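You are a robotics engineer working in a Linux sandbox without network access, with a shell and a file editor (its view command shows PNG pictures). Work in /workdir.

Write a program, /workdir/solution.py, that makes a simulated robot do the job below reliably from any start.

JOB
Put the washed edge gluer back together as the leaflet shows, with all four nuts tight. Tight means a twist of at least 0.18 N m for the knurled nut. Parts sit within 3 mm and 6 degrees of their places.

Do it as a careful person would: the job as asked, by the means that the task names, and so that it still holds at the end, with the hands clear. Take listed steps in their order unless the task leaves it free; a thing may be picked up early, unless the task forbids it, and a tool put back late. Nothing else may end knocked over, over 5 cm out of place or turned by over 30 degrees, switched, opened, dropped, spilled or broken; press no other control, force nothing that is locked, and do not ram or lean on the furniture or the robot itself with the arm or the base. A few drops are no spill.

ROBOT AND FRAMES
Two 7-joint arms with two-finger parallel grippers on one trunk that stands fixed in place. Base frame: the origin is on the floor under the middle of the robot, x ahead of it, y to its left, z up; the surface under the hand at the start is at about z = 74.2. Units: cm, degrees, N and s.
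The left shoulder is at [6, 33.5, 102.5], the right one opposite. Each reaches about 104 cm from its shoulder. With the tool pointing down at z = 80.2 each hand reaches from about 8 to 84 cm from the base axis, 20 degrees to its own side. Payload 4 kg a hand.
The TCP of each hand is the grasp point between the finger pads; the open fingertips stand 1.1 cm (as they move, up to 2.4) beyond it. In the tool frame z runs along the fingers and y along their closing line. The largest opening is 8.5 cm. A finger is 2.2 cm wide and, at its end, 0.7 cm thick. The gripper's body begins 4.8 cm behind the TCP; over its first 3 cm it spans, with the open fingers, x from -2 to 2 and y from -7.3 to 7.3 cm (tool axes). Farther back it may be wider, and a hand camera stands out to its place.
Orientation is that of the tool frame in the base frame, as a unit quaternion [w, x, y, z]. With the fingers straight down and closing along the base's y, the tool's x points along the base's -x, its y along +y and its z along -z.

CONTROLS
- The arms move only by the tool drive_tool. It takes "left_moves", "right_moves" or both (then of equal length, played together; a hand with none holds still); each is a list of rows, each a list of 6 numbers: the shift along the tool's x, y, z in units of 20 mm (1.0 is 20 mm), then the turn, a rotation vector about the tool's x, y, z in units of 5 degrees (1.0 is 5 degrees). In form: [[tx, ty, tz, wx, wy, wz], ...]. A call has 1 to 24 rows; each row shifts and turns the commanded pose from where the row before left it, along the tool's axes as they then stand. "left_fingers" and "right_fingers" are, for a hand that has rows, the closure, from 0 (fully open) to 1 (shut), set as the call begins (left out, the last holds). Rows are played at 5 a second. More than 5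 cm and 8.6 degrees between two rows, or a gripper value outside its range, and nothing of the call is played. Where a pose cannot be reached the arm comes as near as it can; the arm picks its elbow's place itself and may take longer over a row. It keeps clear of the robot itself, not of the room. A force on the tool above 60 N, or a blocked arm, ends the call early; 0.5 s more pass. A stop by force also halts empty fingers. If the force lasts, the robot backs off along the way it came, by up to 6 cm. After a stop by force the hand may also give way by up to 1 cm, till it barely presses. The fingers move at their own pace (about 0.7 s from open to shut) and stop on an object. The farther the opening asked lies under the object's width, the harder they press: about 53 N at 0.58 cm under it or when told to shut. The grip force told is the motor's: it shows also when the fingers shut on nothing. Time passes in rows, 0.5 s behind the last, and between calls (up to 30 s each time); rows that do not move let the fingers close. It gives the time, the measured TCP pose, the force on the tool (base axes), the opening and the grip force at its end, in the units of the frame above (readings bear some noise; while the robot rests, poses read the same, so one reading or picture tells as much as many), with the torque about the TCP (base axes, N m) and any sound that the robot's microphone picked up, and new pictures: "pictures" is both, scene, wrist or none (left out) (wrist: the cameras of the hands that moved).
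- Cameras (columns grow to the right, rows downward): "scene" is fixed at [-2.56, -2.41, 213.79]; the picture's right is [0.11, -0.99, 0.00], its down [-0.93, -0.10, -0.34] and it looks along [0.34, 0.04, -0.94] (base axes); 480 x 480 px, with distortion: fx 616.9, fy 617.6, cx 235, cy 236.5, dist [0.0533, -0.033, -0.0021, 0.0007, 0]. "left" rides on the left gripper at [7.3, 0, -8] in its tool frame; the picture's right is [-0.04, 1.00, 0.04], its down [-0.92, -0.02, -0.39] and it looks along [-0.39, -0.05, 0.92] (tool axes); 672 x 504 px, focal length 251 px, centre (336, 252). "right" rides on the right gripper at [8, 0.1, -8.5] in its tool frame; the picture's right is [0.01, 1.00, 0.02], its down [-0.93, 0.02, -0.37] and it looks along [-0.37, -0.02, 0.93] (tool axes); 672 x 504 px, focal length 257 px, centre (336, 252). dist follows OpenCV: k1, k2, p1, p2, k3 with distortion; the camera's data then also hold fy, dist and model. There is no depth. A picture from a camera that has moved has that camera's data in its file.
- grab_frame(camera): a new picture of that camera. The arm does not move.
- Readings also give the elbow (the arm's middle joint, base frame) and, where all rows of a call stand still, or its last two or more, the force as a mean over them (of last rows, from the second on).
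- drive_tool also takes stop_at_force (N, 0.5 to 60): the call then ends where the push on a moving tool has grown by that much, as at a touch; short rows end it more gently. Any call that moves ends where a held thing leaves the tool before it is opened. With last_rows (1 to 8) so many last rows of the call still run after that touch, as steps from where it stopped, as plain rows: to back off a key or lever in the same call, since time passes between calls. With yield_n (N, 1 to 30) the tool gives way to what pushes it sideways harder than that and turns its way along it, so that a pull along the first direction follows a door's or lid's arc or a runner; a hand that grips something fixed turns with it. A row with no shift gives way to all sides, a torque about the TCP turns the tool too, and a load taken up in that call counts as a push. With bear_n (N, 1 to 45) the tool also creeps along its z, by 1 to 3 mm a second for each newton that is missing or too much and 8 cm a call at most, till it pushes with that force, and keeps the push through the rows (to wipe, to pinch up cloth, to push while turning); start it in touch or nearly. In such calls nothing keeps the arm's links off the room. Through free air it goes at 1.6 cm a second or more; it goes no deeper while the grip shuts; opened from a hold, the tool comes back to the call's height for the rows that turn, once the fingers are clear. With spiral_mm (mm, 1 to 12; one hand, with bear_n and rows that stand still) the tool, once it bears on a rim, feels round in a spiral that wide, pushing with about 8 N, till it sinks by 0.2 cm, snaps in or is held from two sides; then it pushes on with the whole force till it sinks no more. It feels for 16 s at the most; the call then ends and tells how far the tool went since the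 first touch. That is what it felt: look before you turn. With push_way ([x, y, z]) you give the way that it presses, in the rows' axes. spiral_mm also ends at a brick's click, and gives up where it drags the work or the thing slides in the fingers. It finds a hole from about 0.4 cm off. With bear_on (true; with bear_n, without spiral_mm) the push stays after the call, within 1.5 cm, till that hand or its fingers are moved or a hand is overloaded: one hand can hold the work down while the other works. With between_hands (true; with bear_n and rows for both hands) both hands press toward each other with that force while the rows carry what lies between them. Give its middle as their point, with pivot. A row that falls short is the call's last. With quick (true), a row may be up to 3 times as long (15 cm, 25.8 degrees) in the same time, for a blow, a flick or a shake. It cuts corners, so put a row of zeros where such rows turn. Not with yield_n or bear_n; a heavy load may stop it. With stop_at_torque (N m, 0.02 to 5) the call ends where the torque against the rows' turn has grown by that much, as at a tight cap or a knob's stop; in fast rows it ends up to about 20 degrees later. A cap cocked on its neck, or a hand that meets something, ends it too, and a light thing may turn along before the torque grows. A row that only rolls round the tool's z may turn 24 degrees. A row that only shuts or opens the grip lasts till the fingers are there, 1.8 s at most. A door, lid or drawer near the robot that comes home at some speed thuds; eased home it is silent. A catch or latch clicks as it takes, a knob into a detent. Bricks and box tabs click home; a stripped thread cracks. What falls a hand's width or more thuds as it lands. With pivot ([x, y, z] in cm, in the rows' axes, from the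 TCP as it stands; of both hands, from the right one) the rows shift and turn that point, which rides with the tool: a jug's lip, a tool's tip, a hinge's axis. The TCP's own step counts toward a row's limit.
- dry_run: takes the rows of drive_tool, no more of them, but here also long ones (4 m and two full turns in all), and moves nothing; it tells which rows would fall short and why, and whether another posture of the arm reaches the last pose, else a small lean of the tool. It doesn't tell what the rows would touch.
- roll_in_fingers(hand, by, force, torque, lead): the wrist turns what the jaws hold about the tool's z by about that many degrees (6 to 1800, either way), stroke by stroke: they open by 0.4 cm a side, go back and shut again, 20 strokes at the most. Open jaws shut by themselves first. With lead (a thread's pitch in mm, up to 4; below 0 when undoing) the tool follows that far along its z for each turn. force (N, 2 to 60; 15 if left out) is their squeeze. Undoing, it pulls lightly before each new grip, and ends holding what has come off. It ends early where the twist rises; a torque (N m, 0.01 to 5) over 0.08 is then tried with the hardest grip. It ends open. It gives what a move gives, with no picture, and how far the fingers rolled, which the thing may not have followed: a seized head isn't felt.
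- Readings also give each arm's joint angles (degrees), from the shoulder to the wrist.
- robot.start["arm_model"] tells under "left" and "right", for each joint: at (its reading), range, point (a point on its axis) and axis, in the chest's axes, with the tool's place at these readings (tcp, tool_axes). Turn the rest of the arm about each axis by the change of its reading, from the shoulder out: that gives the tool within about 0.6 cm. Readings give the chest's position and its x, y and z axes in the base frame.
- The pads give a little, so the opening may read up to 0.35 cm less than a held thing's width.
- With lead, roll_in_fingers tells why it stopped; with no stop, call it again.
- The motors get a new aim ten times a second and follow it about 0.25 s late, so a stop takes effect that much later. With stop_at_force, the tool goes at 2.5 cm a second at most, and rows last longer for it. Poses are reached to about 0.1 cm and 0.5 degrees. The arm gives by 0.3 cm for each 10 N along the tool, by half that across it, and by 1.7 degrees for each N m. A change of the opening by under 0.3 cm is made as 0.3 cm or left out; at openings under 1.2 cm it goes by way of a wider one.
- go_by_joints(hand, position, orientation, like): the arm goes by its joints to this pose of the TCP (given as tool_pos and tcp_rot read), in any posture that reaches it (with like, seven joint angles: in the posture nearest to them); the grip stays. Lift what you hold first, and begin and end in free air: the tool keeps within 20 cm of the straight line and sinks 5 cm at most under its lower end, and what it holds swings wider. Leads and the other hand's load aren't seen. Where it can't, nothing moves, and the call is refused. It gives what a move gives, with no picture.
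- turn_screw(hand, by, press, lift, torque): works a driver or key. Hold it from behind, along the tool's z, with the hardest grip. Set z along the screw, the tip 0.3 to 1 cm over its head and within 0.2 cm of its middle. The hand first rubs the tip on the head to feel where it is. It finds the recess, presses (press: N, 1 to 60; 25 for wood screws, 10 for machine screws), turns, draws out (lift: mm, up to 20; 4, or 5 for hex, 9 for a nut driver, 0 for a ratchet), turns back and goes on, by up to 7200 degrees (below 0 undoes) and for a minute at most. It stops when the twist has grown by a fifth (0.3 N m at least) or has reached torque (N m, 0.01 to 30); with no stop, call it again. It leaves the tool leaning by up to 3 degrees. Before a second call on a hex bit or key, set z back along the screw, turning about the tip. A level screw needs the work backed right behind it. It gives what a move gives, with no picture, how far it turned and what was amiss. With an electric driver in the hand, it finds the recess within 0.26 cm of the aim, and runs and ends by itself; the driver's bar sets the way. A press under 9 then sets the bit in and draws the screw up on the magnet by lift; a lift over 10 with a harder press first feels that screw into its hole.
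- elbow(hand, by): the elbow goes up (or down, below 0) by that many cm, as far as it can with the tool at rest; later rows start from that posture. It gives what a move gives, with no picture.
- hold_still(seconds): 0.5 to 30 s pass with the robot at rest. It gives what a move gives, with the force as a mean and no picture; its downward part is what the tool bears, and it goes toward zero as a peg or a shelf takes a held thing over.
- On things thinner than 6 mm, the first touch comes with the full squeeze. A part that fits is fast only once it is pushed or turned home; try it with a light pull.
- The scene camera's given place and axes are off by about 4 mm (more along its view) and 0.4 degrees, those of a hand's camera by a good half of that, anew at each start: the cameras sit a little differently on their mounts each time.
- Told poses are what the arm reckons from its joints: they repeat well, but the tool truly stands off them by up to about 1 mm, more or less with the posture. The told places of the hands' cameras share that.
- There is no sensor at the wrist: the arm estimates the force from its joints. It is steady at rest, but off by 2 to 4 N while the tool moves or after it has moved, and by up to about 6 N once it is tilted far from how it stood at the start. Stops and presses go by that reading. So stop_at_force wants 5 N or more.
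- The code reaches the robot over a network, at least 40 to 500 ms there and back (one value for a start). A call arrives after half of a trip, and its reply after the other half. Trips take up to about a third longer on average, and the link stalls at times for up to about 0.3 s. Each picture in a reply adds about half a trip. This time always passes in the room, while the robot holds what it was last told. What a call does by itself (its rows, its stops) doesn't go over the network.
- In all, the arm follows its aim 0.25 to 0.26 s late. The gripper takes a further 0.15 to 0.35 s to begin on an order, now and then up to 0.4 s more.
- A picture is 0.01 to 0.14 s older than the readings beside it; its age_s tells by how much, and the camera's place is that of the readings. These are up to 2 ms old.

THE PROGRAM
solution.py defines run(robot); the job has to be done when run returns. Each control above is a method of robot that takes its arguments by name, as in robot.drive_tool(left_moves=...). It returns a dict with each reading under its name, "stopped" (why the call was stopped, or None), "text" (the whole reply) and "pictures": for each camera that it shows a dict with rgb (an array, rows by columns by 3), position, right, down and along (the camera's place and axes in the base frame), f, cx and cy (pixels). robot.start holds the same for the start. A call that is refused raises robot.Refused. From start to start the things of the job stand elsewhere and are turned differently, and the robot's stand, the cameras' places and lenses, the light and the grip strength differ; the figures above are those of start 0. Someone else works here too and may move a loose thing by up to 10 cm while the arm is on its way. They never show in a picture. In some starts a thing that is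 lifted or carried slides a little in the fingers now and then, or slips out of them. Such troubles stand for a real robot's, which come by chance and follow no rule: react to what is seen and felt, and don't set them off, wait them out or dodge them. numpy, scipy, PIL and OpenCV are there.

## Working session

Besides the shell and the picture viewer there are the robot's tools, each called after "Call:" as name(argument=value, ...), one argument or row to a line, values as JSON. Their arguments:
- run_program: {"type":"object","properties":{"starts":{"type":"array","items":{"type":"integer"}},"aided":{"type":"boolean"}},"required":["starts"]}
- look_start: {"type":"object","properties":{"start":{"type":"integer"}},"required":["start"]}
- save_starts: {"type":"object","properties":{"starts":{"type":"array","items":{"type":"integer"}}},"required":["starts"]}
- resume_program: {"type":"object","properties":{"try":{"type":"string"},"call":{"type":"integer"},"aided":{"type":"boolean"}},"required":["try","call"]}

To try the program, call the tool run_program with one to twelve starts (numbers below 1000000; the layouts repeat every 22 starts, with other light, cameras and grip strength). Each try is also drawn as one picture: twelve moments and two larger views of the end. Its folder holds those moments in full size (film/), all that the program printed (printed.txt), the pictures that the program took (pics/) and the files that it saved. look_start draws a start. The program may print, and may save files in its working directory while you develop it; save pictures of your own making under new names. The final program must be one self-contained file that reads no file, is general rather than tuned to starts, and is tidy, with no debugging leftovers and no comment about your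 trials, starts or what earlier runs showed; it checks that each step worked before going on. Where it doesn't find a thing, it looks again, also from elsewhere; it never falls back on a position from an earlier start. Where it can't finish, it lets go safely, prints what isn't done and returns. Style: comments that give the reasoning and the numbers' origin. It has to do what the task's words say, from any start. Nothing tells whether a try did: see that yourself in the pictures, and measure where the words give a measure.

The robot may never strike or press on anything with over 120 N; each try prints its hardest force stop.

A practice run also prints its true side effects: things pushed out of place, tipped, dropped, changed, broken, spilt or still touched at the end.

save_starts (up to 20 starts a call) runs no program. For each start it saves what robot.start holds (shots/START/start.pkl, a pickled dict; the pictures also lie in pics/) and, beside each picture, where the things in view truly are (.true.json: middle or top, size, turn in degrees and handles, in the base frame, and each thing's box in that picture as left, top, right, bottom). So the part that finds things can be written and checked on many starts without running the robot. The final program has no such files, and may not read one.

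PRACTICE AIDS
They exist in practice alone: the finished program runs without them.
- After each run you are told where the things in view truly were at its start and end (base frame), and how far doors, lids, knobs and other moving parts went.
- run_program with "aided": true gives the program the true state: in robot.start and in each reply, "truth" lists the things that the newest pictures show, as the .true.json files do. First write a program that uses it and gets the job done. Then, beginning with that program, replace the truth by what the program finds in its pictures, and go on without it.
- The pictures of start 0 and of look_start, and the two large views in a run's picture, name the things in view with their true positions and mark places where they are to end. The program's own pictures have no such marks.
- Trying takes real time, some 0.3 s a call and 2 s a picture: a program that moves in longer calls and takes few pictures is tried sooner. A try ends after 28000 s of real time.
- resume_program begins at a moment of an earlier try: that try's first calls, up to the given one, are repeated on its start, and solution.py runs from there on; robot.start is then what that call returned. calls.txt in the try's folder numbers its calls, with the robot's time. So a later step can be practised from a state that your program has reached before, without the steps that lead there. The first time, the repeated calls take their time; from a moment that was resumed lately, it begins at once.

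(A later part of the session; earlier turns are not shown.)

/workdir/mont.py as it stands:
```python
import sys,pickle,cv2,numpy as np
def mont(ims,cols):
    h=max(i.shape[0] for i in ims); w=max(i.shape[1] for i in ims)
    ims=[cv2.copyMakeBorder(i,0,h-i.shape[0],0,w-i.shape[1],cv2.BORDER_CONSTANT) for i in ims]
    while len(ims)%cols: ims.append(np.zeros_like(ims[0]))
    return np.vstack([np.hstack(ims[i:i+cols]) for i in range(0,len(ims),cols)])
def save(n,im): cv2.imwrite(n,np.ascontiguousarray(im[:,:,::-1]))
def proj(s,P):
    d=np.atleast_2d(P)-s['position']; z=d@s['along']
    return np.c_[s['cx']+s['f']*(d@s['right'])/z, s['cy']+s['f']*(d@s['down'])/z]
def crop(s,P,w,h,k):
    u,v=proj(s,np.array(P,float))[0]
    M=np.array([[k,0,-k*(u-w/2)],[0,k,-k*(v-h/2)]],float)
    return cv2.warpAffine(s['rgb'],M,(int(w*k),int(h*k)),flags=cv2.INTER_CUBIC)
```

```bash
cd /workdir && cat src/40_vision.py
```

```text
# ----------------------------------------------------------------------------------------------
# Seeing: colours tell about where a part is, its edges tell exactly where
# ----------------------------------------------------------------------------------------------
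# Colours are told relative to the bench's green, which takes out the light's and the camera's
# cast: red and blue are log ratios against green, light is the log of the brightness.
COLOURS = {
    "bench": lambda red, blue, light: (np.abs(red) < 0.05) & (np.abs(blue) < 0.07) & (light > -0.8),
    "green": lambda red, blue, light: (red < -0.06) & (blue < 0.12),
    "grey": lambda red, blue, light: (red > 0.05) & (red < 0.3) & (blue > -0.14) & (light > -0.6),
    "dark": lambda red, blue, light: (red < 0.26) & np.where(light < -0.8, (red > -0.03) & (blue > -0.2),
                                                             (red > 0.055) & (blue > -0.05) & (light < -0.15)),
    "blue": lambda red, blue, light: (blue > 0.24) & (red < 0.08),
    "red": lambda red, blue, light: (red > 0.6) & (blue > -0.75 * red),
    "orange": lambda red, blue, light: (red > 0.38) & (blue < 0.05),
    "bronze": lambda red, blue, light: (red > 0.16) & (red < 0.85) & (blue < -0.14),
    "wood": lambda red, blue, light: (red > 0.2) & (blue < 0.05),
    "yellow": lambda red, blue, light: (red > 0.06) & (red < 0.6) & (blue < -0.2 - 0.5 * red),
    # Brass glares white where it mirrors a lamp.
    "brass": lambda red, blue, light: (red > 0.05) & (red < 0.6) & ((blue < -0.14) | (light > 0.25)),
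}


class Camera:
    """A hand camera: its told place on the tool, the measured correction to that, and the bench's colour."""

    def __init__(self, picture, tool):
        self.mount = inverse(tool) @ told_pose(picture)
        self.correction = np.eye(4)
        self.bench = None


def told_pose(picture):
    return pose(picture["position"], turn(turn_vector(np.c_[picture["right"], picture["down"], picture["along"]])))


class View:
    """One picture of a hand camera."""

    def __init__(self, picture, camera, width):
        self.camera, self.told, self.width = camera, told_pose(picture), width
        self.tool = self.told @ inverse(camera.mount)
        self.focal, self.centre = picture["f"], np.array([picture["cx"], picture["cy"]]) - 0.5
        self.rgb = np.asarray(picture["rgb"])
        self.size = np.array(self.rgb.shape[1::-1])
        # Brightness and two colour differences; the second parts steel from the bench.
        mix = np.array([[0.3, 0.6, 0.1], [1.5, -1.5, 0], [0, -0.7, 0.7]], np.float32)
        self.channels = cv2.GaussianBlur(self.rgb.astype(np.float32), (0, 0), 0.6) @ mix.T
        self.grain = 1 + np.median(np.linalg.norm(np.diff(self.channels[:260:4], axis=1), axis=2))
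        self.masks = {}

    @property
    def pose(self):
        return self.told @ self.camera.correction

    @property
    def eye(self):
        return self.pose[:3, 3]

    def tones(self):
        logs = np.log(cv2.GaussianBlur(self.rgb.astype(np.float32), (0, 0), 0.9) + 4)
        return np.dstack([logs[..., 0] - logs[..., 1], logs[..., 2] - logs[..., 1], logs.mean(2)])

    def edge_field(self):
        """Near each pixel, the way across the edges as a complex number with its angle doubled."""
        slope = sum(way * cv2.Sobel(self.channels, -1, *order, scale=1 / 8) for way, order in ((1, (1, 0)), (1j, (0, 1))))
        field = (slope ** 2).sum(2) / ((np.abs(slope) ** 2).sum(2) + (1.5 * self.grain) ** 2)
        return ndimage.gaussian_filter(field, 1.3)

    def past_hand(self):
        """Mask of the pixels that the gripper does not cover."""
        pixels = lattice((0, 0), self.size, 4)
        far = apply(self.camera.mount @ self.camera.correction,
                    30 * np.c_[(pixels - self.centre) / self.focal, np.ones(len(pixels))])
        hidden = gripper_shape(round(self.width, 1)).hides(far, apply(inverse(self.tool), self.eye), 0.12)
        clear = ~hidden.reshape(self.size // 4 + 1).T
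        return cv2.resize(clear.astype(np.float32), tuple(self.size)) > 0.9

    def mask(self, colour):
        if colour not in self.masks:
            self.masks[colour] = COLOURS[colour](*np.moveaxis(self.tones - self.camera.bench, 2, 0))
        return self.masks[colour]

    def project(self, points):
        local = apply(inverse(self.pose), points)
        return self.centre + self.focal * local[..., :2] / np.maximum(local[..., 2:], 0.1)

    def pixels(self, points):
        """Index of each point's pixel, and whether the point is in the picture, past the gripper."""
        exact = self.project(points)
        column, row = np.rint(np.clip(exact, 0, self.size - 1)).astype(int).T
        return (row, column), ((exact > 2) & (exact < self.size - 3)).all(1) & self.past_hand[row, column]

    def shows(self, points, others=()):
        """Which points are in the picture and behind none of the others, which are (shape, pose)."""
        shown = self.pixels(points)[1]
        for shape, where in others:
            back = inverse(where)
            shown[shown] = ~shape.hides(apply(back, points[shown]), apply(back, self.eye), 0.04)
        return shown

    def nearest_edges(self, pixels, normals, reach):
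        """Along each normal, the offset of the best edge within reach (pixels), and its weight from 0 to 1."""
        offsets = np.arange(-reach - 1, reach + 1.01, 0.5)
        lines = pixels[:, None] + offsets[:, None] * normals[:, None]
        aside = (normals @ [[0, 1], [-1, 0]])[:, None]
        profile = sum(cv2.remap(self.channels, (lines + k * aside).astype(np.float32), None, cv2.INTER_CUBIC,
                                borderMode=cv2.BORDER_REPLICATE) for k in (-1, 0, 1)) / 3
        slope = np.linalg.norm(profile[:, 2:] - profile[:, :-2], axis=2)
        middle, offsets = slope[:, 1:-1], offsets[2:-2]
        strength = (middle - 1.5 * self.grain).clip(0) * (middle >= slope[:, :-2]) * (middle > slope[:, 2:])
        best = (np.sqrt(strength) * np.exp(-(offsets / reach) ** 2)).argmax(1)
        rows = np.arange(len(best))
        a, b, c = (slope[rows, best + k] for k in range(3))
        peak = offsets[best] + (0.25 * (a - c) / np.minimum(a - 2 * b + c, -1e-6)).clip(-0.5, 0.5)
        return peak, strength[rows, best] / (strength[rows, best] + 2 * self.grain)

    def edges(self, shape, where, reach, others=()):
        """Matches the shape's outline to the picture.

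        Gives the edge points, how each one's picture moves for a shift of the point (pixels
        per cm), how far off the edge was found (pixels), and the weight of that find.
        """
        points, tangents = shape.outline(apply(inverse(where), self.eye))
        points, tangents = apply(where, points), tangents @ where[:3, :3].T
        shown = self.shows(points, others)
        points, tangents = points[shown], tangents[shown]
        if not len(points):
            return points, points, np.zeros(0), np.zeros(0)
        return (points, *self.match(points, tangents, reach))

    def match(self, points, tangents, reach):
        pixels, local = self.project(points), apply(inverse(self.pose), points)
        normals = unit(self.project(points + 0.01 * tangents) - pixels) @ [[0, 1], [-1, 0]]
        rates = np.c_[normals, -(normals * local[:, :2]).sum(1) / local[:, 2]] * self.focal / local[:, 2:]
        offsets, weights = self.nearest_edges(pixels, normals, reach)
        # An edge that runs toward the camera crowds its points into a few pixels.
        spread = np.linalg.norm(np.cross(tangents, unit(points - self.eye)), axis=1)
        return rates @ self.pose[:3, :3].T, offsets, weights * spread


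def robust_step(jacobian, offsets, weights, reach, spread, so_far):
    """One least-squares step that ignores stray edges; spread is how far each unknown may be off."""
    step, prior = np.zeros(len(spread)), 1 / np.maximum(spread, 1e-5) ** 2
    for _ in range(5):
        weight = weights / (1 + ((offsets - jacobian @ step) / (0.4 * reach)) ** 2) ** 2
        step = np.linalg.solve(jacobian.T @ (jacobian * weight[:, None]) + np.diag(prior),
                               jacobian.T @ (weight * offsets) - prior * so_far)
    return step


def motion_jacobian(points, rates, axes):
    """Pixels for each cm and degree that the points move along and about the given axes."""
    rates = rates @ axes[:3, :3]
    return np.c_[rates, np.radians(np.cross(apply(inverse(axes), points), rates))]


def moved(axes, motion):
    return axes @ pose(motion[:3], turn(motion[3:6])) @ inverse(axes)


def search(shape, start, views, spread, others=(), axes=None, count=3000):
    """A first guess for fit: the best of many poses scattered within spread of start."""
    axes = pose(start[:3, 3]) if axes is None else axes
    motions = np.random.default_rng(0).uniform(-1, 1, (count, 6)) * spread
    motions[0] = 0
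    turns, scores = turn(motions[:, 3:]).transpose(0, 2, 1), np.zeros(count)
    for view in views:
        points, tangents = shape.outline(apply(inverse(start), view.eye))
        chosen = np.flatnonzero(view.shows(apply(start, points), others))[::1 + len(points) // 100]
        pixels, ahead = (view.project(apply(axes, apply(inverse(axes) @ start, these[chosen]) @ turns + motions[:, None, :3]))
                         for these in (points, points + 0.01 * tangents))
        column, row = np.moveaxis(np.rint(np.clip(pixels, 0, view.size - 1)).astype(int), 2, 0)
        scores += (view.edge_field[row, column] * (unit(ahead - pixels) @ [1j, 1]) ** 2).real.sum(1)
    return moved(axes, motions[scores.argmax()]) @ start


def fit(shape, start, views, spread, reaches=(6, 4, 3, 2, 2), others=(), axes=None):
    """The pose near start at which the shape's edges lie on the pictures' edges.

    spread gives the freedom along and about the axes, by default the base's through the shape's origin.
    """
    axes = pose(start[:3, 3]) if axes is None else axes
    motion = np.zeros(6)
    for reach in reaches:
        found = [view.edges(shape, moved(axes, motion) @ start, reach, others) for view in views]
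        points, rates, offsets, weights = map(np.concatenate, zip(*found))
        motion += robust_step(motion_jacobian(points, rates, axes), offsets, weights, reach, spread, motion)
    return moved(axes, motion) @ start


def edge_hits(shape, where, views, others=()):
    """For each point of the shape's outline, whether the picture has an edge there."""
    _, _, offsets, weights = map(np.concatenate, zip(*(view.edges(shape, where, 2, others) for view in views)))
    return (weights > 0.15) & (np.abs(offsets) < 1.2)


def edge_support(shape, where, views, others=()):
    hits = edge_hits(shape, where, views, others)
    return hits.sum() / (len(hits) + 5)


def likeness(shape, where, views, others=()):
    """From 0 to 1: edges on the outline, the right colours within it and other colours around it."""
    inside, outside = [], []
    for view, (colour, (low, high)) in itertools.product(views, shape.paints):
        points = apply(where, lattice(low + 0.2, high - 0.2, 0.6))
        inside.append(view.mask(colour)[view.pixels(points)[0]][view.shows(points, others)])
        points = apply(where, lattice(low - 0.7, high + 0.7, 0.7))
        behind, back = points + 6 * unit(points - view.eye), inverse(where)
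        clear = view.shows(behind, others) & ~shape.hides(apply(back, behind), apply(back, view.eye), 0.3)
        outside.append(view.mask(colour)[view.pixels(points)[0]][clear])
    inside, outside = np.concatenate(inside), np.concatenate(outside)
    contrast = inside.sum() / (len(inside) + 1) - outside.sum() / (len(outside) + 1)
    return np.sqrt(max(contrast, 0) * edge_support(shape, where, views, others))


def calibrate(camera, views, frame, scale):
    """Measures the camera's true mounting, with the frame and the finger pads as targets.

    Gives the frame's pose and scale as this hand sees them.
    """
    spread = np.r_[2, 2, 2, 0.05, 0.05, 5, [0.5] * 3, [0.3] * 3, 0.05]
    for reach in (8, 6, 6, 4, 4, 3, 3, 2, 2, 2):
        shape, rows = frame_shape(scale), []
        for view in views:
            points, rates, offsets, weights = view.edges(shape, frame, reach)
            growth = (rates * (points - frame[:3, 3])).sum(1) / scale
            rows.append((np.c_[motion_jacobian(points, rates, pose(frame[:3, 3])),
                               -motion_jacobian(points, rates, view.pose), growth], offsets, weights))
            pads = pads_shape(view.width)
            points = apply(view.tool, pads.points)
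            # The pads are three times nearer than the bench, so an error moves them farther.
            rates, offsets, weights = view.match(points, pads.tangents @ view.tool[:3, :3].T, 2 * reach - 2)
            rows.append((np.c_[np.zeros((len(points), 6)), -motion_jacobian(points, rates, view.pose),
                               np.zeros(len(points))], offsets, 0.3 * weights))
        step = robust_step(*map(np.concatenate, zip(*rows)), reach, spread, 0)
        frame = moved(pose(frame[:3, 3]), step) @ frame
        camera.correction = camera.correction @ pose(step[6:9], turn(step[9:12]))
        scale += step[12]
    return frame, scale


class Plan:
    """Several pictures laid over one another on level planes, as a map of an area of the bench."""

    CELL = 0.2

    def __init__(self, views, low, high):
        self.views, self.low = views, np.asarray(low, float)
        self.cells = np.rint(np.subtract(high, low) / self.CELL).astype(int) + 1
        self.ground = self.low + self.CELL * np.indices(self.cells).reshape(2, -1).T

    def layer(self, colour, height):
        """For each cell the share of the pictures that show this colour at this height; near ones count more."""
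        points = np.c_[self.ground, np.full(len(self.ground), height)]
        votes, total = 0, 1e-12
        for view in self.views:
            index, shown = view.pixels(points)
            weight = shown / ((points - view.eye) ** 2).sum(1) ** 2
            votes, total = votes + weight * view.mask(colour)[index], total + weight
        return (votes / total).reshape(self.cells).astype(np.float32)

    def matches(self, shape, rest, count):
        """The poses at which the shape's painted blocks, lying as rest and turned level, fit the map best."""
        blocks = []
        for colour, corners in shape.paints:
            low, high = np.sort(apply(rest, corners), axis=0)
            blocks.append((self.layer(colour, (low[2] + high[2]) / 2) ** 2, low[:2], high[:2]))
        half = int(max(np.hypot(*np.maximum(-low, high)) + 1.2 for _, low, high in blocks) / self.CELL)
        around = self.CELL * (np.moveaxis(np.indices((2 * half + 1,) * 2), 0, 2) - half)
        best, best_yaw = np.full(self.cells, -1.0), np.zeros(self.cells)
        for yaw in range(0, 180 * len(blocks), 6):
            local, score = around @ turn(yaw * Z)[:2, :2], 0
            for layer, low, high in blocks:
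                out = np.maximum(low - local, local - high).max(2)
                inside, rim = out < 0, (out > 0.3) & (out < 0.9)
                score += cv2.filter2D(layer, -1, inside / inside.sum() - rim / rim.sum()) / len(blocks)
            best_yaw[score > best] = yaw
            best = np.maximum(best, score)
        peaks = np.argwhere((best == ndimage.maximum_filter(best, 13)) & (best > 0.2))
        peaks = sorted(map(tuple, peaks), key=lambda cell: -best[cell])[:count]
        return [pose([*(self.low + self.CELL * np.array(cell)), 0], turn(best_yaw[cell] * Z)) @ rest
                for cell in peaks]


def tumbled_matches(shape, views, low, high, others, count=24):
    """Poses, any way up within the space from low to high, at which all pictures show the shape's colour."""
    colour, corners = shape.paints[0]
    cell, rng = 0.5, np.random.default_rng(0)
    cells = np.rint(np.subtract(high, low) / cell).astype(int) + 1
    points = low + cell * np.indices(cells).reshape(3, -1).T
    votes = np.array([view.mask(colour)[index] & shown for view in views for index, shown in [view.pixels(points)]])
    likely = np.flatnonzero(votes.sum(0) >= 2)
    for other, where in others:
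        likely = likely[other.distance(apply(inverse(where), points[likely])) > 0]
    shown = np.array([view.shows(points[likely], others) for view in views])
    share = np.zeros(len(points))
    share[likely] = ((votes[:, likely] & shown).sum(0) / (shown.sum(0) + 0.5)) ** 3
    if not share.any():
        return []
    # Many random poses; the best ones climb on in ever smaller random steps.
    body = lattice(corners[0] + 0.2, corners[1] - 0.2, 1.2)
    places = points[rng.choice(len(points), (count, 600), p=share ** 3 / (share ** 3).sum())]
    turns = Rotation.random(count * 600, rng).as_matrix().reshape(count, 600, 3, 3)
    for step in (1, 0.6, 0.3, 0):
        index = (body @ turns.swapaxes(2, 3) + places[:, :, None] - low) / cell
        top = np.arange(count), ndimage.map_coordinates(share.reshape(cells), np.moveaxis(index, 3, 0), order=1).mean(2).argmax(1)
        places = places[top][:, None] + rng.normal(0, 0.6 * step, (600, 3))
        turns = turn(rng.normal(0, 20 * step, (600, 3))) @ turns[top][:, None]
    return [pose(*entry) for entry in zip(places[:, 0], turns[:, 0])]


def nearest_views(views, point, count):
    """The pictures that show the surroundings of the point from nearest by."""
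    near = point + 2.5 * np.array([X, -X, Y, -Y])
    return sorted(views, key=lambda view: np.linalg.norm(view.eye - point) + 100 * (~view.shows(near)).mean())[:count]


def bench_colour(views, height):
    """The commonest hue of the work area, with its brightness."""
    points = lattice((35, -40, height), (70, 30, height), 0.5)
    tones = np.vstack([view.tones[index][shown] for view in views for index, shown in [view.pixels(points)]])
    colour = np.median(tones, axis=0)
    for limit in (0.1, 0.05, 0.05):
        colour = np.median(tones[np.linalg.norm((tones - colour)[:, :2], axis=1) < limit], axis=0)
    return colour


class Relief:
    """How high things may stand on each square cm of the bench: up to where a picture sees the bench past them."""

    def __init__(self, views, low, high, known):
        self.low, cells = np.asarray(low, float), np.rint(np.subtract(high, low)).astype(int) + 1
        points = self.low + np.indices(cells).reshape(3, -1).T + 0.5 * Z
        taken = np.ones(len(points), bool)
        for view in views:
            index, shown = view.pixels(points[taken])
            taken[taken] = ~(shown & ndimage.binary_erosion(view.mask("bench"), iterations=2)[index])
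        heights = taken.reshape(cells).cumprod(2).sum(2)
        # Known things, given as (shape, pose), are kept clear of by their exact shapes instead.
        for shape, where in known:
            beside = shape.distance(apply(inverse(where), points[::cells[2]] * (X + Y) + where[2, 3] * Z)) < 1.2
            heights[beside.reshape(cells[:2])] = 0
        self.bare = heights == 0
        # Before the bench's near edge there is only the robot, which keeps clear of itself.
        top = cv2.fillConvexPoly(np.zeros(cells[:2], np.uint8), cv2.convexHull(np.argwhere(self.bare.T)), 1)
        heights[(top.cumsum(0) <= 1) & top.any(0)] = 0
        # Tall things get a berth of 2 cm.
        self.heights = np.maximum(heights, ndimage.maximum_filter(heights * (heights > 11), 5))

    def covers(self, points):
        index = np.rint(points[:, :2] - self.low[:2]).astype(int).clip(0, np.subtract(self.heights.shape, 1))
        return points[:, 2] < self.low[2] + self.heights[tuple(index.T)]

    def bare_spots(self, radius):
        """Points of the bench, 3 cm apart, with nothing within radius."""
        room = ndimage.distance_transform_edt(self.bare)[::3, ::3]
        return [self.low + [3 * i, 3 * j, 0] for i, j in np.argwhere(room > radius)]
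```

```bash
cd /workdir && cat src/50_arm.py src/60_world.py src/70_plan.py
```

```text
# ----------------------------------------------------------------------------------------------
# The arms
# ----------------------------------------------------------------------------------------------
def tool_down(position, camera_side, lean=0.0):
    """Tool pose with the fingers down and the hand camera toward the heading camera_side.

    A positive lean tips the fingers toward the camera's side, which lifts the camera.
    """
    return pose(position, turn(camera_side * Z) @ turn(180 * X) @ turn(lean * Y))


class Kinematics:
    """One arm's joints, kept in the elbow-up posture (third joint at 0), clear of the room."""

    SHORTEST, LONGEST = 25.3, 72.7  # stretch; the elbow's range allows 24.3 to 73.5 cm

    def __init__(self, model, chest):
        self.at, self.limits = np.array(model["at"]), np.array(model["range"])
        self.points = apply(chest, model["point"])
        self.axes = unit(np.array(model["axis"]) @ chest[:3, :3].T)
        self.tool = chest @ pose(model["tcp"], turn(turn_vector(np.transpose(model["tool_axes"]))))
        self.shoulder = self.points[1]
        self.wrist = apply(inverse(self.tool), self.points[5])

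    def forward(self, joints):
        """The tool's pose and its Jacobian (cm and degrees for each degree of a joint)."""
        moved, points, axes = np.eye(4), [], []
        for point, axis, rotation in zip(self.points, self.axes, turn(self.axes * (joints - self.at)[:, None])):
            points.append(apply(moved, point))
            axes.append(moved[:3, :3] @ axis)
            moved = moved @ pose(point - rotation @ point, rotation)
        tool = moved @ self.tool
        return tool, np.c_[np.radians(np.cross(axes, tool[:3, 3] - points)), axes].T

    def stretch(self, tool):
        """Distance from shoulder to wrist."""
        return np.linalg.norm(apply(tool, self.wrist) - self.shoulder)

    def solve(self, tool, roll_margin=2):
        """Joint angles for the pose, or None if it is out of reach or close to a joint's end."""
        if not self.SHORTEST < self.stretch(tool) < self.LONGEST:
            return None
        out = heading(apply(tool, self.wrist) - self.shoulder)
        joints = np.array([out * self.axes[0, 2], 40, 0, 80, 0, 60, 0])
        now, jacobian = self.forward(joints)
        joints[6] = turn_vector(tool[:3, :3] @ now[:3, :3].T) @ jacobian[3:, 6]
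        free = [0, 1, 3, 4, 5, 6]
        for _ in range(25):
            now, jacobian = self.forward(joints)
            error = np.r_[tool[:3, 3] - now[:3, 3], turn_vector(tool[:3, :3] @ now[:3, :3].T)]
            if np.abs(error).max() < 0.01:
                joints = wrap(joints)
                margin = np.minimum(joints - self.limits[:, 0], self.limits[:, 1] - joints)
                return joints if margin.min() > 2 and margin[6] > roll_margin else None
            step = np.linalg.lstsq(jacobian[:, free], error, rcond=None)[0]
            joints[free] += step * min(1, 20 / np.abs(step).max())
        return None


class Trouble(Exception):
    """A step went wrong; a fresh look and another try may mend it."""


OPEN, WIDEST = 8.53, 8.1  # the fingers' opening, and the widest thing that they get round
# Paces in cm a row. A stop takes 0.25 s and the arm presses with 33 N for each cm that it is held
# back, so FAST is for free air only, and at CREEP a touch overshoots by no more than 6 N.
FAST, SLOW, FEEL, CREEP = 3.5, 0.9, 0.5, 0.15
TOUCH = 7  # N; the force reading wanders by up to 4 N in motion


class Arm:
    def __init__(self, robot, hand):
        self.robot, self.hand, self.reading = robot, hand, robot.start
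        self.side = 1 if hand == "left" else -1
        chest = pose(robot.start["chest position"], np.transpose(robot.start["chest axes"]))
        self.joints = Kinematics(robot.start["arm_model"][hand], chest)
        self.camera = Camera(robot.start["pictures"][hand], self.tool)

    @property
    def tool(self):
        quaternion = np.roll(self.reading[f"{self.hand}_tcp_rot"], -1)
        return pose(self.reading[f"{self.hand}_tool_pos"], Rotation.from_quat(quaternion).as_matrix())

    @property
    def width(self):
        return self.reading[f"{self.hand}_width"]

    def look(self):
        return View(self.robot.grab_frame(camera=self.hand)["pictures"][self.hand], self.camera, self.width)

    def drive(self, rows, **options):
        self.reading = self.robot.drive_tool(**{f"{self.hand}_moves": np.asarray(rows).tolist()}, **options)
        return not self.reading["stopped"]

    def set_fingers(self, width):
        # The fingers may take 0.75 s to begin and 0.7 s to get there.
        self.drive(np.zeros((5, 6)), **{f"{self.hand}_fingers": float(np.clip(1 - width / OPEN, 0, 1))})

    def move(self, *legs, **options):
        """Goes in straight lines; each leg is (pose, pace). Tells whether nothing stopped it."""
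        way = [self.tool]
        for goal, pace in legs:
            start, (distance, angle) = way[-1], gap(way[-1], goal)
            step, count = inverse(start) @ goal, int(max(distance / pace, angle / 6)) + 1
            way += [start @ pose(share * step[:3, 3], turn(share * turn_vector(step[:3, :3])))
                    for share in np.arange(1, count + 1) / count]
        steps = [inverse(a) @ b for a, b in zip(way, way[1:])]
        rows = [np.r_[step[:3, 3] / 2, turn_vector(step[:3, :3]) / 5] for step in steps]
        return all(self.drive(rows[first:first + 24], **options) for first in range(0, len(rows), 24))

    def feel_in(self):
        """Presses down lightly and circles by 2 mm, till a held part's holes find their pins."""
        self.drive(np.zeros((10, 6)), bear_n=10, spiral_mm=2, push_way=(-self.tool[2, :3]).tolist())

    def nearest(self, tool):
        """The pose, drawn level toward the shoulder as far as the reach demands."""
        inward = unit((self.joints.shoulder - tool[:3, 3]) * (X + Y))
        nearer = (pose(back * inward) @ tool for back in np.arange(0, 60, 0.5))
        return next((near for near in nearer if self.joints.stretch(near) < self.joints.LONGEST), tool)

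    def swing(self, tool):
        """Goes by the joints, which also restores the elbow-up posture."""
        tool = self.nearest(tool)
        joints = self.joints.solve(tool)
        if joints is None:
            raise Trouble(f"a pose is out of the {self.hand} arm's reach")
        self.reading = self.robot.go_by_joints(
            hand=self.hand, position=tool[:3, 3].tolist(), like=joints.tolist(),
            orientation=np.roll(Rotation.from_matrix(tool[:3, :3]).as_quat(), 1).tolist())
        return not self.reading["stopped"]

    def rise(self, height):
        return self.tool[2, 3] > height - 1 or self.move((self.nearest(raised(self.tool, height - self.tool[2, 3])), FAST))

    def travel(self, goal, height):
        """Up to the height, across, and down to the goal."""
        rise = max(height - goal[2, 3], 0)
        if not (self.rise(height) and self.swing(raised(goal, rise))):
            return False
        near = pose(min(3, rise) * unit((self.tool - goal)[:3, 3])) @ goal
        return rise == 0 or self.move((near, FAST), (goal, SLOW))


def arm_for(arms, point):
    return max(arms, key=lambda arm: arm.side * point[1])


# ----------------------------------------------------------------------------------------------
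# What is known of the bench
# ----------------------------------------------------------------------------------------------
AREA = (16, -62), (90, 62)  # all of the bench that the arms reach
SURE = 0.66  # likeness: parts score 0.7 to 1, look-alikes seldom more than 0.6


def best(found):
    """The entry with the highest first item."""
    return max(found, key=lambda entry: entry[0])


def recognise(kind, guess, views, others, yaws=(0, 180)):
    """The likeness and pose of a lying part within 1.2 cm of the guess."""
    found = []
    for yaw in yaws:
        axes = pose(guess[:3, 3], turn(heading(guess[:3, 0]) * Z))
        # A roller may lie on its rest or lean on it; all else lies flat.
        wide = [1.2, 1.2, 1.2, 0, 12, 25] if kind.rolls else [1.2, 1.2, 0, 0, 0, 90]
        start = search(kind.shape, moved(axes, np.r_[0, 0, 0, yaw * Z]) @ guess, views, wide, others, axes)
        axes = pose(start[:3, 3], turn(heading(start[:3, 0]) * Z))
        where = fit(kind.shape, start, views, [1, 1, 0.5, 0, 5 * kind.rolls, 6], (4, 3, 2, 2), others, axes)
        # The bench's height is known better than a few pictures tell a part's.
        if not kind.rolls and abs((where - start)[2, 3]) < 0.5:
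            where = fit(kind.shape, start, views, [1, 1, 0, 0, 0, 6], (4, 3, 2, 2), others, axes)
        found.append((likeness(kind.shape, where, views, others), where))
    return best(found)


def way_round(kind, guess, views, others, turns, spread):
    """Of the given turns of a part, the one that explains most edges: holes, grooves, lips and collars decide."""
    found = []
    for vector in turns:
        where = fit(kind.shape, guess @ spun(vector), views, kind.free(spread), others=others, axes=guess @ spun(vector))
        found.append(((edge_hits(kind.shape, where, views, others) - 0.35).sum(), where))
    log(" way_round", [int(f[0]) for f in found])
    return best(found)[1]


class World:
    def __init__(self):
        self.frame, self.scale, self.bench, self.relief = None, 0.96, 74.2, None
        self.kinds, self.parts, self.random = [], [], np.random.default_rng(0)
        self.cradles = []  # (shape, pose) of the roller rest, once it is seen
        self.snags = []  # tool poses that the fingers could not get down to

    def place_of(self, part):
        return part.pose if part.seat is None else self.frame @ part.seat

    def things(self, but=None):
        """(shape, pose) of each thing whose place is known."""
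        known = [(part.kind.shape, self.place_of(part)) for part in self.parts if part is not but]
        return [(frame_shape(self.scale), self.frame), *self.cradles, *(thing for thing in known if thing[1] is not None)]

    def fitted(self, frame, but=None):
        return [(part.kind.shape, frame @ part.seat) for part in self.parts if part.seat is not None and part is not but]

    def free_seats(self, kind):
        taken = [part.seat[:3, 3] for part in self.parts if part.kind is kind and part.seat is not None]
        return [self.frame @ pose(seat) for seat in kind.seats if all(np.linalg.norm(seat - other) > 1 for other in taken)]

    def bare_places(self, part):
        """Some poses on the bench with room for the part, within both arms' reach if there are such."""
        radius = np.linalg.norm(part.kind.shape.points, axis=1).max() + 2
        spots = np.array(self.relief.bare_spots(radius)).reshape(-1, 3)
        for shape, where in self.things(but=part):
            spots = spots[shape.distance(apply(inverse(where), spots)) > radius]
        spots = sorted(spots, key=lambda spot: np.hypot(spot[0] - 42, 1.5 * spot[1]))[:20]
        # They differ from call to call, so a place that led nowhere is not chosen again and again.
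        return np.array([pose(spot, turn(self.random.uniform(0, 360) * Z)) for spot in 2 * spots])

    def find_frame(self, views):
        shape, found = frame_shape(self.scale), [(0, None)]
        for guess in Plan(views, (22, -35), (85, 35)).matches(shape, pose(self.bench * Z), 2):
            near = nearest_views(views, guess[:3, 3], 5)
            # From above the plate looks much the same every way round; the edges decide.
            for yaw in range(0, 360, 90):
                where = search(shape, guess @ spun(yaw * Z), near, [2.5, 2.5, 0.5, 0, 0, 8])
                where = fit(shape, where, near, [2, 2, 2, 0, 0, 5], (8, 6, 4, 3, 2), self.fitted(where))
                found.append((edge_support(shape, where, near, self.fitted(where)), where))
        support, where = best(found)
        log("find_frame", sorted([round(f[0], 2) for f in found]))
        if support < 0.3:
            raise Trouble("the gluer's frame is not in sight")
        self.frame = where

    def frame_as_seen(self, views, others=()):
        """The frame's exact pose in these pictures, or None if it no longer stands where it stood."""
        shape, others = frame_shape(self.scale), self.fitted(self.frame) + list(others)
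        frame = fit(shape, self.frame, views, [1, 1, 0.3, 0, 0, 3], (8, 6, 4, 3, 2, 2), others)
        log(" frame", (frame - self.frame)[:3, 3], gap(frame, self.frame)[1], edge_support(shape, frame, views, others), show=(shape, frame, views[0], others))
        if edge_support(shape, frame, views, others) < 0.42:
            return None
        self.frame = raised(frame, self.bench - frame[2, 3])
        return frame

    def find_cradle(self, views):
        shape, found, self.cradles = cradle_shape(self.scale), [(0, None)], []
        for guess in Plan(views, *AREA).matches(shape, pose((self.bench + 1.76 * self.scale) * Z), 3):
            near, others = nearest_views(views, guess[:3, 3], 4), self.things()
            for yaw, flip in itertools.product((0, 90), (0, 180)):
                where = search(shape, guess @ spun(yaw * Z) @ spun(flip * X), near, [2.5, 2.5, 0, 0, 0, 20], others)
                where = fit(shape, where, near, [1, 1, 0.2, 2, 2, 5], others=others)
                found.append((likeness(shape, where, near, others), where))
        score, where = best(found)
        log("cradle", sorted([round(float(f[0]), 2) for f in found])[-4:], where)
        self.cradles = [(shape, where)] if score > SURE - 0.1 else []

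    def find_parts(self, parts, views, low, high, any_face):
        """Gives each of the parts the pose at which it is seen lying in the area, if it is."""
        plan, found, others = Plan(views, low, high), [], self.things()
        for kind in dict.fromkeys(part.kind for part in parts):
            for rest in kind.rests()[:None if any_face else 1]:
                for guess in plan.matches(kind.shape, raised(rest, self.bench + 0.5 * kind.rolls), len(kind.seats) + 6):
                    found.append((*recognise(kind, guess, nearest_views(views, guess[:3, 3], 4), others), kind))
        # The best matches come first, and no two parts can be in one place.
        for score, where, kind in sorted(found, key=lambda entry: -entry[0]):
            part = next((part for part in parts if part.kind is kind and part.pose is None), None)
            inside = any(other.kind.contains(other.pose, where[:3, 3]) for other in self.parts if other.pose is not None)
            if part and score > SURE and not inside:
                part.pose = where
                log("found", kind.name, score, where, "vs truth", versus(kind, where))

    def find_tumbled(self, part, views, low, high):
        """The likeness and pose of a part that may lean on something, or lie on the gluer."""
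        shape, found, others = part.kind.shape, [(0, None)], self.things(but=part)
        for guess in tumbled_matches(shape, views, np.r_[low, self.bench], np.r_[high, self.bench + 13], others):
            near = nearest_views(views, guess[:3, 3], 6)
            beside = [thing for thing in others if gap(thing[1], guess)[0] < 22]
            where = search(shape, guess, near, [0.5, 0.5, 0.8, 15, 15, 10], beside)
            where = fit(shape, where, near, [1, 1, 1, 10, 10, 10], others=beside)
            found.append((likeness(shape, where, near, beside), where))
        log("tumbled", sorted([round(f[0], 2) for f in found])[-6:], best(found)[1], "vs truth", len(found) > 1 and versus(part.kind, best(found)[1]))
        return best(found)

    def settled(self, kind, where):
        """The pose made exactly flat, if the part lies on the bench with one of its faces."""
        for rest, way in itertools.product(kind.rests(), kind.ways(where)):
            up = way[:3, :3] @ rest[2, :3]
            if not kind.rolls and angle_between(up, Z) < 8 and abs(way[2, 3] - self.bench - rest[2, 3]) < 0.17:
                level = turn(unit(np.cross(up, Z)) * angle_between(up, Z)) @ way[:3, :3]
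                return pose([*way[:2, 3], self.bench + rest[2, 3]], level)
        return where


# ----------------------------------------------------------------------------------------------
# Choosing the arm and the grip
# ----------------------------------------------------------------------------------------------
LOOK_RISE = 8  # from this far over its grip the hand camera sees a whole part, past the fingertips
TAKE_GAP, RELEASE_GAP = 1.4, 0.7  # how much wider than the part the fingers open
DETOUR, HOPELESS = 50, 400  # costs: of setting a part down on the way, and of a plan not worth trying


@dataclasses.dataclass(eq=False)
class Transfer:
    """One way to take a part and put it somewhere."""

    cost: float
    part: Part
    arm: Arm
    hold: np.ndarray  # the tool's pose in the part's axes
    width: float
    start: np.ndarray
    goal: np.ndarray
    to_seat: bool


def pose_cost(world, arm, tool, width, rise, obstacles, limit=np.inf):
    """How awkward a tool pose is: one for each degree of lean, much more for coming near anything."""
    lean, stretch = angle_between(tool[:3, 2], -Z), arm.joints.stretch(raised(tool, rise))
    cost = lean + 2 * max(stretch - 68, 0) + 0.3 * max(-arm.side * tool[1, 3], 0)
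    cost += sum(100 for snag in world.snags if gap(snag, tool)[0] < 3 and abs(snag[:3, 1] @ tool[:3, 1]) > 0.9)
    # Farther across than 20 cm the other arm is parked.
    if cost > limit or lean > 60 or arm.side * tool[1, 3] < -20 or stretch > arm.joints.LONGEST:
        return np.inf
    hand = gripper_shape(round(min(width, OPEN), 1), True)
    points = apply(tool, hand.points)
    cost += 0.2 * world.relief.covers(points).sum() + 1000 * max(world.bench - points[:, 2].min(), 0)
    for shape, where in obstacles:
        if cost < limit and np.linalg.norm((where - tool)[:2, 3]) < 25 + lean / 3:
            clear = min(shape.distance(apply(inverse(where), points)).min(),
                        hand.distance(apply(inverse(tool) @ where, shape.points)).min())
            cost += 300 * max(-clear, 0) + 20 * max(0.6 - clear, 0)
    joints = arm.joints.solve(tool, roll_margin=12) if cost < limit else None
    # With the wrist straight, a small move of the tool would whirl the forearm round.
    return np.inf if joints is None else cost + (joints[6] / 100) ** 2 + 3 * max(20 - joints[5], 0)


def cheapest_way(world, part, arm, places, hold, width, rise, limit=HOPELESS):
    """(cost, pose) of the least awkward way round for the held part at one of the places."""
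    obstacles, found = world.things(but=part), (np.inf, None)
    ways = np.concatenate([part.kind.ways(place) for place in places])
    for way in ways[np.argsort((ways @ hold)[:, 2, 2].round(3), kind="stable")]:
        cost = pose_cost(world, arm, way @ hold, width, rise, obstacles, limit)
        if cost < limit:
            # A small gain is not worth the search.
            found, limit = (cost, way), 0.9 * cost - 3
    return found


def best_transfer(world, arms, part, starts, goals, to_seat, limit=HOPELESS):
    """The least awkward way to bring the part from a start to a goal; its cost is infinite if there is none."""
    kind, found = part.kind, Transfer(np.inf, *[None] * 7)
    # A nut is screwed on by the wrist's roll, so the tool has to stand along its axis.
    holds = kind.holds([0] if kind.screws else [0, -12, 12, -24, 24]) if to_seat or kind.rolls else kind.all_round_holds()
    for (hold, width), arm in itertools.product(holds, arms):
        # The camera sees little of a part that sits between close fingers, or behind them; a shallow grip is weak.
        aside, _, beyond = inverse(hold)[:3, 3]
        cost = 15 * (width < 2) + 15 * max(-aside - 2, 0) + 2 * abs(aside) + 20 * max(beyond - finger_tip(width), 0)
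        taking, way = cheapest_way(world, part, arm, starts, hold, width + TAKE_GAP, LOOK_RISE, limit - cost)
        if way is not None:
            putting, goal = cheapest_way(world, part, arm, goals, hold, width + RELEASE_GAP, kind.hover, limit - cost - taking)
            if goal is not None:
                found = Transfer(cost + taking + putting, part, arm, hold, width, way, goal, to_seat)
                limit = 0.95 * found.cost - 2
    return found


def next_transfer(world, arms, part):
    """Straight to a seat if that goes well; else onto bare bench, upright or a quarter turn nearer to it."""
    kind, seats = part.kind, world.free_seats(part.kind)
    found = best_transfer(world, arms, part, [part.pose], seats, True)
    if found.cost > DETOUR and len(world.bare_places(part)):
        places = [list(world.bare_places(part) @ rest) for rest in kind.rests()]
        lowest, onward = found.cost, best_transfer(world, arms, part, places[0], seats, True).cost
        for goals in sorted(places, key=lambda goals: kind.turns_from_upright(goals[0])):
            # A quarter turn costs some 120, most of it lean, and one more detour.
            turns = kind.turns_from_upright(goals[0])
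            later = onward + DETOUR + (120 + DETOUR) * turns
            if turns == 1 == kind.turns_from_upright(part.pose) and later < lowest:
                # If the part can only be moved, then to a place where it can be stood up.
                standing_up = best_transfer(world, [arm_for(arms, part.pose[:3, 3])], part, goals, places[0], False)
                goals = [standing_up.start] if standing_up.cost < np.inf else goals
            first = best_transfer(world, arms, part, [part.pose], goals, False, min(lowest - later, HOPELESS))
            if first.cost + later < lowest:
                found, lowest = first, first.cost + later
    if found.cost == np.inf:
        raise Trouble(f"no arm can bring the {kind.name} to its seat")
    return found
```

```bash
cd /workdir && cat devtail.py build.py lib.py ed.py ov.py; ls runs | tail -30; df -h . | tail -1
```

```text
# ---------------------------------------------------------------- development only
import pickle, time, os, base64, zlib, traceback
_D = dict(n=0, calls=0, t=0.0, t0=time.time(), shots=[], robot=None)
def _f(x):
    if isinstance(x, np.ndarray) and x.shape == (4, 4):
        return '<%s yaw %.1f tilt %.1f>' % (_f(x[:3, 3]), heading(x[:3, 0]), angle_between(x[:3, 2], Z))
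    if isinstance(x, (np.ndarray, tuple, list)): return '[' + ' '.join(_f(v) for v in x) + ']'
    if isinstance(x, (float, np.floating)): return '%.2f' % x
    return str(x)
def log(*a, show=None):
    tag = ''
    if show:
        sh, T, v = show[:3]; others = show[3] if len(show) > 3 else ()
        _D['n'] += 1; tag = ' #%d' % _D['n']
        try:
            P, _ = sh.outline(apply(inverse(T), v.eye)); W = apply(T, P); uv = v.project(W); ok = v.shows(W, others)
            lo = np.maximum(uv.min(0) - 25, 0); hi = np.minimum(uv.max(0) + 25, v.size); k = min(600 / (hi - lo)[0], 450 / (hi - lo)[1])
            im = cv2.warpAffine(v.rgb, np.array([[k, 0, -k * lo[0]], [0, k, -k * lo[1]]]), (600, 450), flags=cv2.INTER_CUBIC)
            for p in (uv[ok] - lo) * k: cv2.circle(im, (int(p[0] * 16), int(p[1] * 16)), 12, (255, 0, 255), -1, cv2.LINE_AA, 4)
            cv2.putText(im, tag + str(a[0]), (0, 18), 0, .6, (255, 255, 0))
            cv2.imwrite('o%03d.jpg' % _D['n'], im[:, :, ::-1])
            _D['shots'].append((_D['n'], a[0], T, v.index))
        except Exception as e: tag += repr(e)
    if a[0] == 'TROUBLE': print('c%d' % _D['calls'], str(a[1])[:70])
    with open('log.txt', 'a') as f: f.write('c%d %.0fs ' % (_D['calls'], _D['t']) + ' '.join(_f(x) for x in a) + tag + '\n')
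def versus(kind, T):
    c = apply(T, np.array({'glue roller': (.75, 0, 0), 'glue wiper': (0, -.295, 0)}.get(kind.name, (0, 0, 0))) * kind.shape.scale)
    d = [t for t in _D.get('all', [])[-250:][::-1] if t['name'] == kind.name]
    if not d: return ''
    t = min(d, key=lambda t: np.linalg.norm(c - t['centre']))
    return _f(c - t['centre']) + (' yaw %d tilt %d' % (t['yaw'], t['tilt']) if t['tilt'] or len(kind.symmetries) == 1 else '')
class Spy:
    def __init__(s, r): s.r = r; s.start = r.start; s.Refused = r.Refused
    def __getattr__(s, n):
        def call(**k):
            _D['calls'] += 1; out = getattr(s.r, n)(**k); _D['t'] = out.get('time_s', _D['t']); _D['truth'] = out.get('truth') or _D.get('truth'); _D.setdefault('all', []).extend(out.get('truth') or [])
            snd = [l for l in out['text'].splitlines() if 'sound' in l or 'heard' in l]
            if out.get('stopped') and 'as much as' not in out['stopped'] and 'twist' not in out['stopped'] or snd: log('   !', n, str(out.get('stopped'))[:110], *snd)
            return out
        return call
_look = Arm.look
def _look2(self):
    v = _look(self); v.index = _D['calls']
    with open('views.pkl', 'ab') as f: pickle.dump(dict(index=v.index, hand=self.hand, told=v.told, width=v.width, f=v.focal, c=v.centre + .5, truth=_D.get('truth')), f)
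    return v
Arm.look = _look2
def state(job):
    w = job.world
    return dict(frame=w.frame, scale=w.scale, cradles=[c[1] for c in w.cradles], relief=w.relief and w.relief.__dict__, parts=[{k: v for k, v in p.__dict__.items() if k != 'kind'} for p in w.parts],
                cams=[a.camera.__dict__ for a in job.arms], joints=[a.joints.__dict__ for a in job.arms], calls=_D['calls'],
                readings=[{k: v for k, v in a.reading.items() if k.startswith(a.hand)} for a in job.arms])
def checkpoint(job):
    pickle.dump(state(job), open('state_%d.pkl' % _D['calls'], 'wb')); log('--- checkpoint, real %.0f s' % (time.time() - _D['t0']))
_init = Job.__init__
def _init2(self, robot):
    _D['job'] = self
    if not RESUME: return _init(self, robot)
    st = pickle.loads(zlib.decompress(base64.b64decode(RESUME)))
    def arm_init(a, robot, hand):
        i = hand == 'right'; a.robot, a.hand, a.reading, a.side = robot, hand, st['readings'][i], 1 - 2 * i
        a.joints = Kinematics.__new__(Kinematics); a.joints.__dict__ = st['joints'][i]
        a.camera = Camera.__new__(Camera); a.camera.__dict__ = st['cams'][i]
    Arm.__init__ = arm_init; _init(self, robot); w = self.world; _D['calls'] = st['calls']
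    w.frame, w.scale = st['frame'], st['scale']; w.relief = Relief.__new__(Relief); w.relief.__dict__ = st['relief']
    w.cradles = [(cradle_shape(w.scale), T) for T in st.get('cradles', [])]
    w.kinds = make_kinds(w.scale); w.parts = [Part(k) for k in w.kinds for _ in k.seats]
    for p, d in zip(w.parts, st['parts']): p.__dict__.update(d)
Job.__init__ = _init2
_run = run
def run(robot):
    Job.TRIES = 8
    try: _run(Spy(robot))
    except Exception: log(traceback.format_exc()); print(traceback.format_exc()[-120:])
    pickle.dump((_D['shots'], state(_D['job'])), open('end.pkl', 'wb')); log('end, real %.0f s' % (time.time() - _D['t0']))
"""build.py [state.pkl] : development build of solution.py"""
import glob,sys,base64,zlib
s=''.join(open(f).read() for f in sorted(glob.glob('/workdir/src/*.py')))+open('/workdir/devtail.py').read()
r=base64.b64encode(zlib.compress(open(sys.argv[1],'rb').read())).decode() if len(sys.argv)>1 and sys.argv[1]!='-' else ''
s+='RESUME = %r\n'%r
if len(sys.argv)>2: s+=open(sys.argv[2]).read()
open('/workdir/solution.py','w').write(s); compile(s,'solution.py','exec')
import dis,builtins,types
def undefined(s):
    g={'__name__':'builtins'}; c=compile(s,'solution.py','exec'); exec(c,g); bad=set()
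    def walk(c):
        for i in dis.get_instructions(c):
            if i.opname=='LOAD_GLOBAL' and i.argval not in g and not hasattr(builtins,i.argval): bad.add(i.argval)
        for k in c.co_consts:
            if isinstance(k,types.CodeType): walk(k)
    walk(c); return bad
print('built; undefined:',undefined(s))
import glob,pickle,time,sys
from mont import mont,save
for _f in sorted(glob.glob('/workdir/src/[1-8]*.py')): exec(compile(open(_f).read(),_f,'exec'))
from tr import truth
np.set_printoptions(suppress=True,linewidth=200)
SC=np.array([1.017,1.013,1.022,0.992,1.024,0.989,1.026,1.017,0.979,1.009,1.001,1.043,1.052,0.981,0.976,0.985,0.994,1.031,1.014,1.006,0.985,1.006])*.947
def overlay(sh,T,v,size=(500,400),margin=12,others=()):
    P,_=sh.outline(apply(inverse(T),v.eye)); W=apply(T,P); uv=v.project(W); ok=v.shows(W,others)
    lo=np.maximum(uv.min(0)-margin,0);hi=np.minimum(uv.max(0)+margin,v.size)
    k=min(size[0]/(hi-lo)[0],size[1]/(hi-lo)[1])
    im=cv2.warpAffine(v.rgb,np.array([[k,0,-k*lo[0]],[0,k,-k*lo[1]]]),size,flags=cv2.INTER_CUBIC)
    for p in (uv[ok]-lo)*k: cv2.circle(im,(int(p[0]*16),int(p[1]*16)),12,(255,0,255),-1,cv2.LINE_AA,4)
    return im
def load8(i):
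    S=pickle.load(open(f'runs/008_start{i}/shots.pkl','rb')); st=pickle.load(open(f'shots/{i}/start.pkl','rb'))
    C={h:Camera(st['pictures'][h],pose(st[h+'_tool_pos'],Rotation.from_quat(np.roll(st[h+'_tcp_rot'],-1)).as_matrix())) for h in ('left','right')}
    V={h:[View(s,C[h],s['width']) for s in S if s['cam']==h] for h in C}
    for h in C: C[h].bench=bench_colour(V[h][:6],74)
    return C,V
import re,json
def log(*a,**k): pass
def versus(*a): return ''
class Run:
    def __init__(s,name):
        s.dir='/workdir/runs/'+name; s.meta={}
        with open(s.dir+'/views.pkl','rb') as f:
            while 1:
                try: m=pickle.load(f); s.meta[m['index']]=m
                except EOFError: break
        s.shots,s.st=pickle.load(open(s.dir+'/end.pkl','rb'))
        s.cams={}
        for h,d in zip(('left','right'),s.st['cams']):
            c=Camera.__new__(Camera); c.__dict__=d; s.cams[h]=c
        s.scale=s.st['scale']; s.kinds={k.name:k for k in make_kinds(s.scale)}
        s.log=open(s.dir+'/log.txt').read().splitlines()
        s.files={}
        for j in sorted(glob.glob(s.dir+'/pics/*.json')):
            if 'scene' not in j: s.files[j]=np.array(json.load(open(j))['position'])
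        order=[f for f in s.files if '/000_' not in f]
        s.file=dict(zip(s.meta,order)) if len(order)==len(s.meta) else None
    def view(s,i):
        m=s.meta[i]; T=m['told']
        f=s.file[i] if s.file else min(s.files,key=lambda j:np.linalg.norm(s.files[j]-T[:3,3]))
        pic=dict(rgb=cv2.imread(f[:-4]+'png')[:,:,::-1].copy(),position=T[:3,3],right=T[:3,0],down=T[:3,1],along=T[:3,2],f=m['f'],cx=m['c'][0],cy=m['c'][1])
        v=View(pic,s.cams[m['hand']],m['width']); v.truth=m['truth']; v.index=i
        return v
def sub(p,*pairs):
    p='/workdir/'+(p if '/' in p or not p[0].isdigit() else 'src/'+p); s=open(p).read()
    for a,b in pairs:
        assert s.count(a)==1,(a,s.count(a)); s=s.replace(a,b)
    open(p,'w').write(s)
"""ov.py RUN n n n : montage of overlay pictures"""
import sys,cv2,glob
from mont import mont
ims=[cv2.imread(f'runs/{sys.argv[1]}/o%03d.jpg'%int(n)) if n[0]!='c' else cv2.imread(sorted(glob.glob(f'runs/{sys.argv[1]}/pics/%03d_*.png'%int(n[1:])))[0]) for n in sys.argv[2:]]
cv2.imwrite('v/c.png',mont(ims,min(len(ims),3 if len(ims)!=4 else 2)))
010_start0
010_start4
010_start8
011_start0
011_start4
011_start8
012_start4
013_start4
014_start0
014_start1
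014_start10
014_start11
014_start12
014_start2
014_start3
014_start5
014_start6
014_start7
014_start8
014_start9
015_start12
015_start13
015_start14
015_start15
015_start3
015_start5
015_start6
015_start7
015_start8
015_start9
/dev/vda        252G  3.2G   78G   4% /
```

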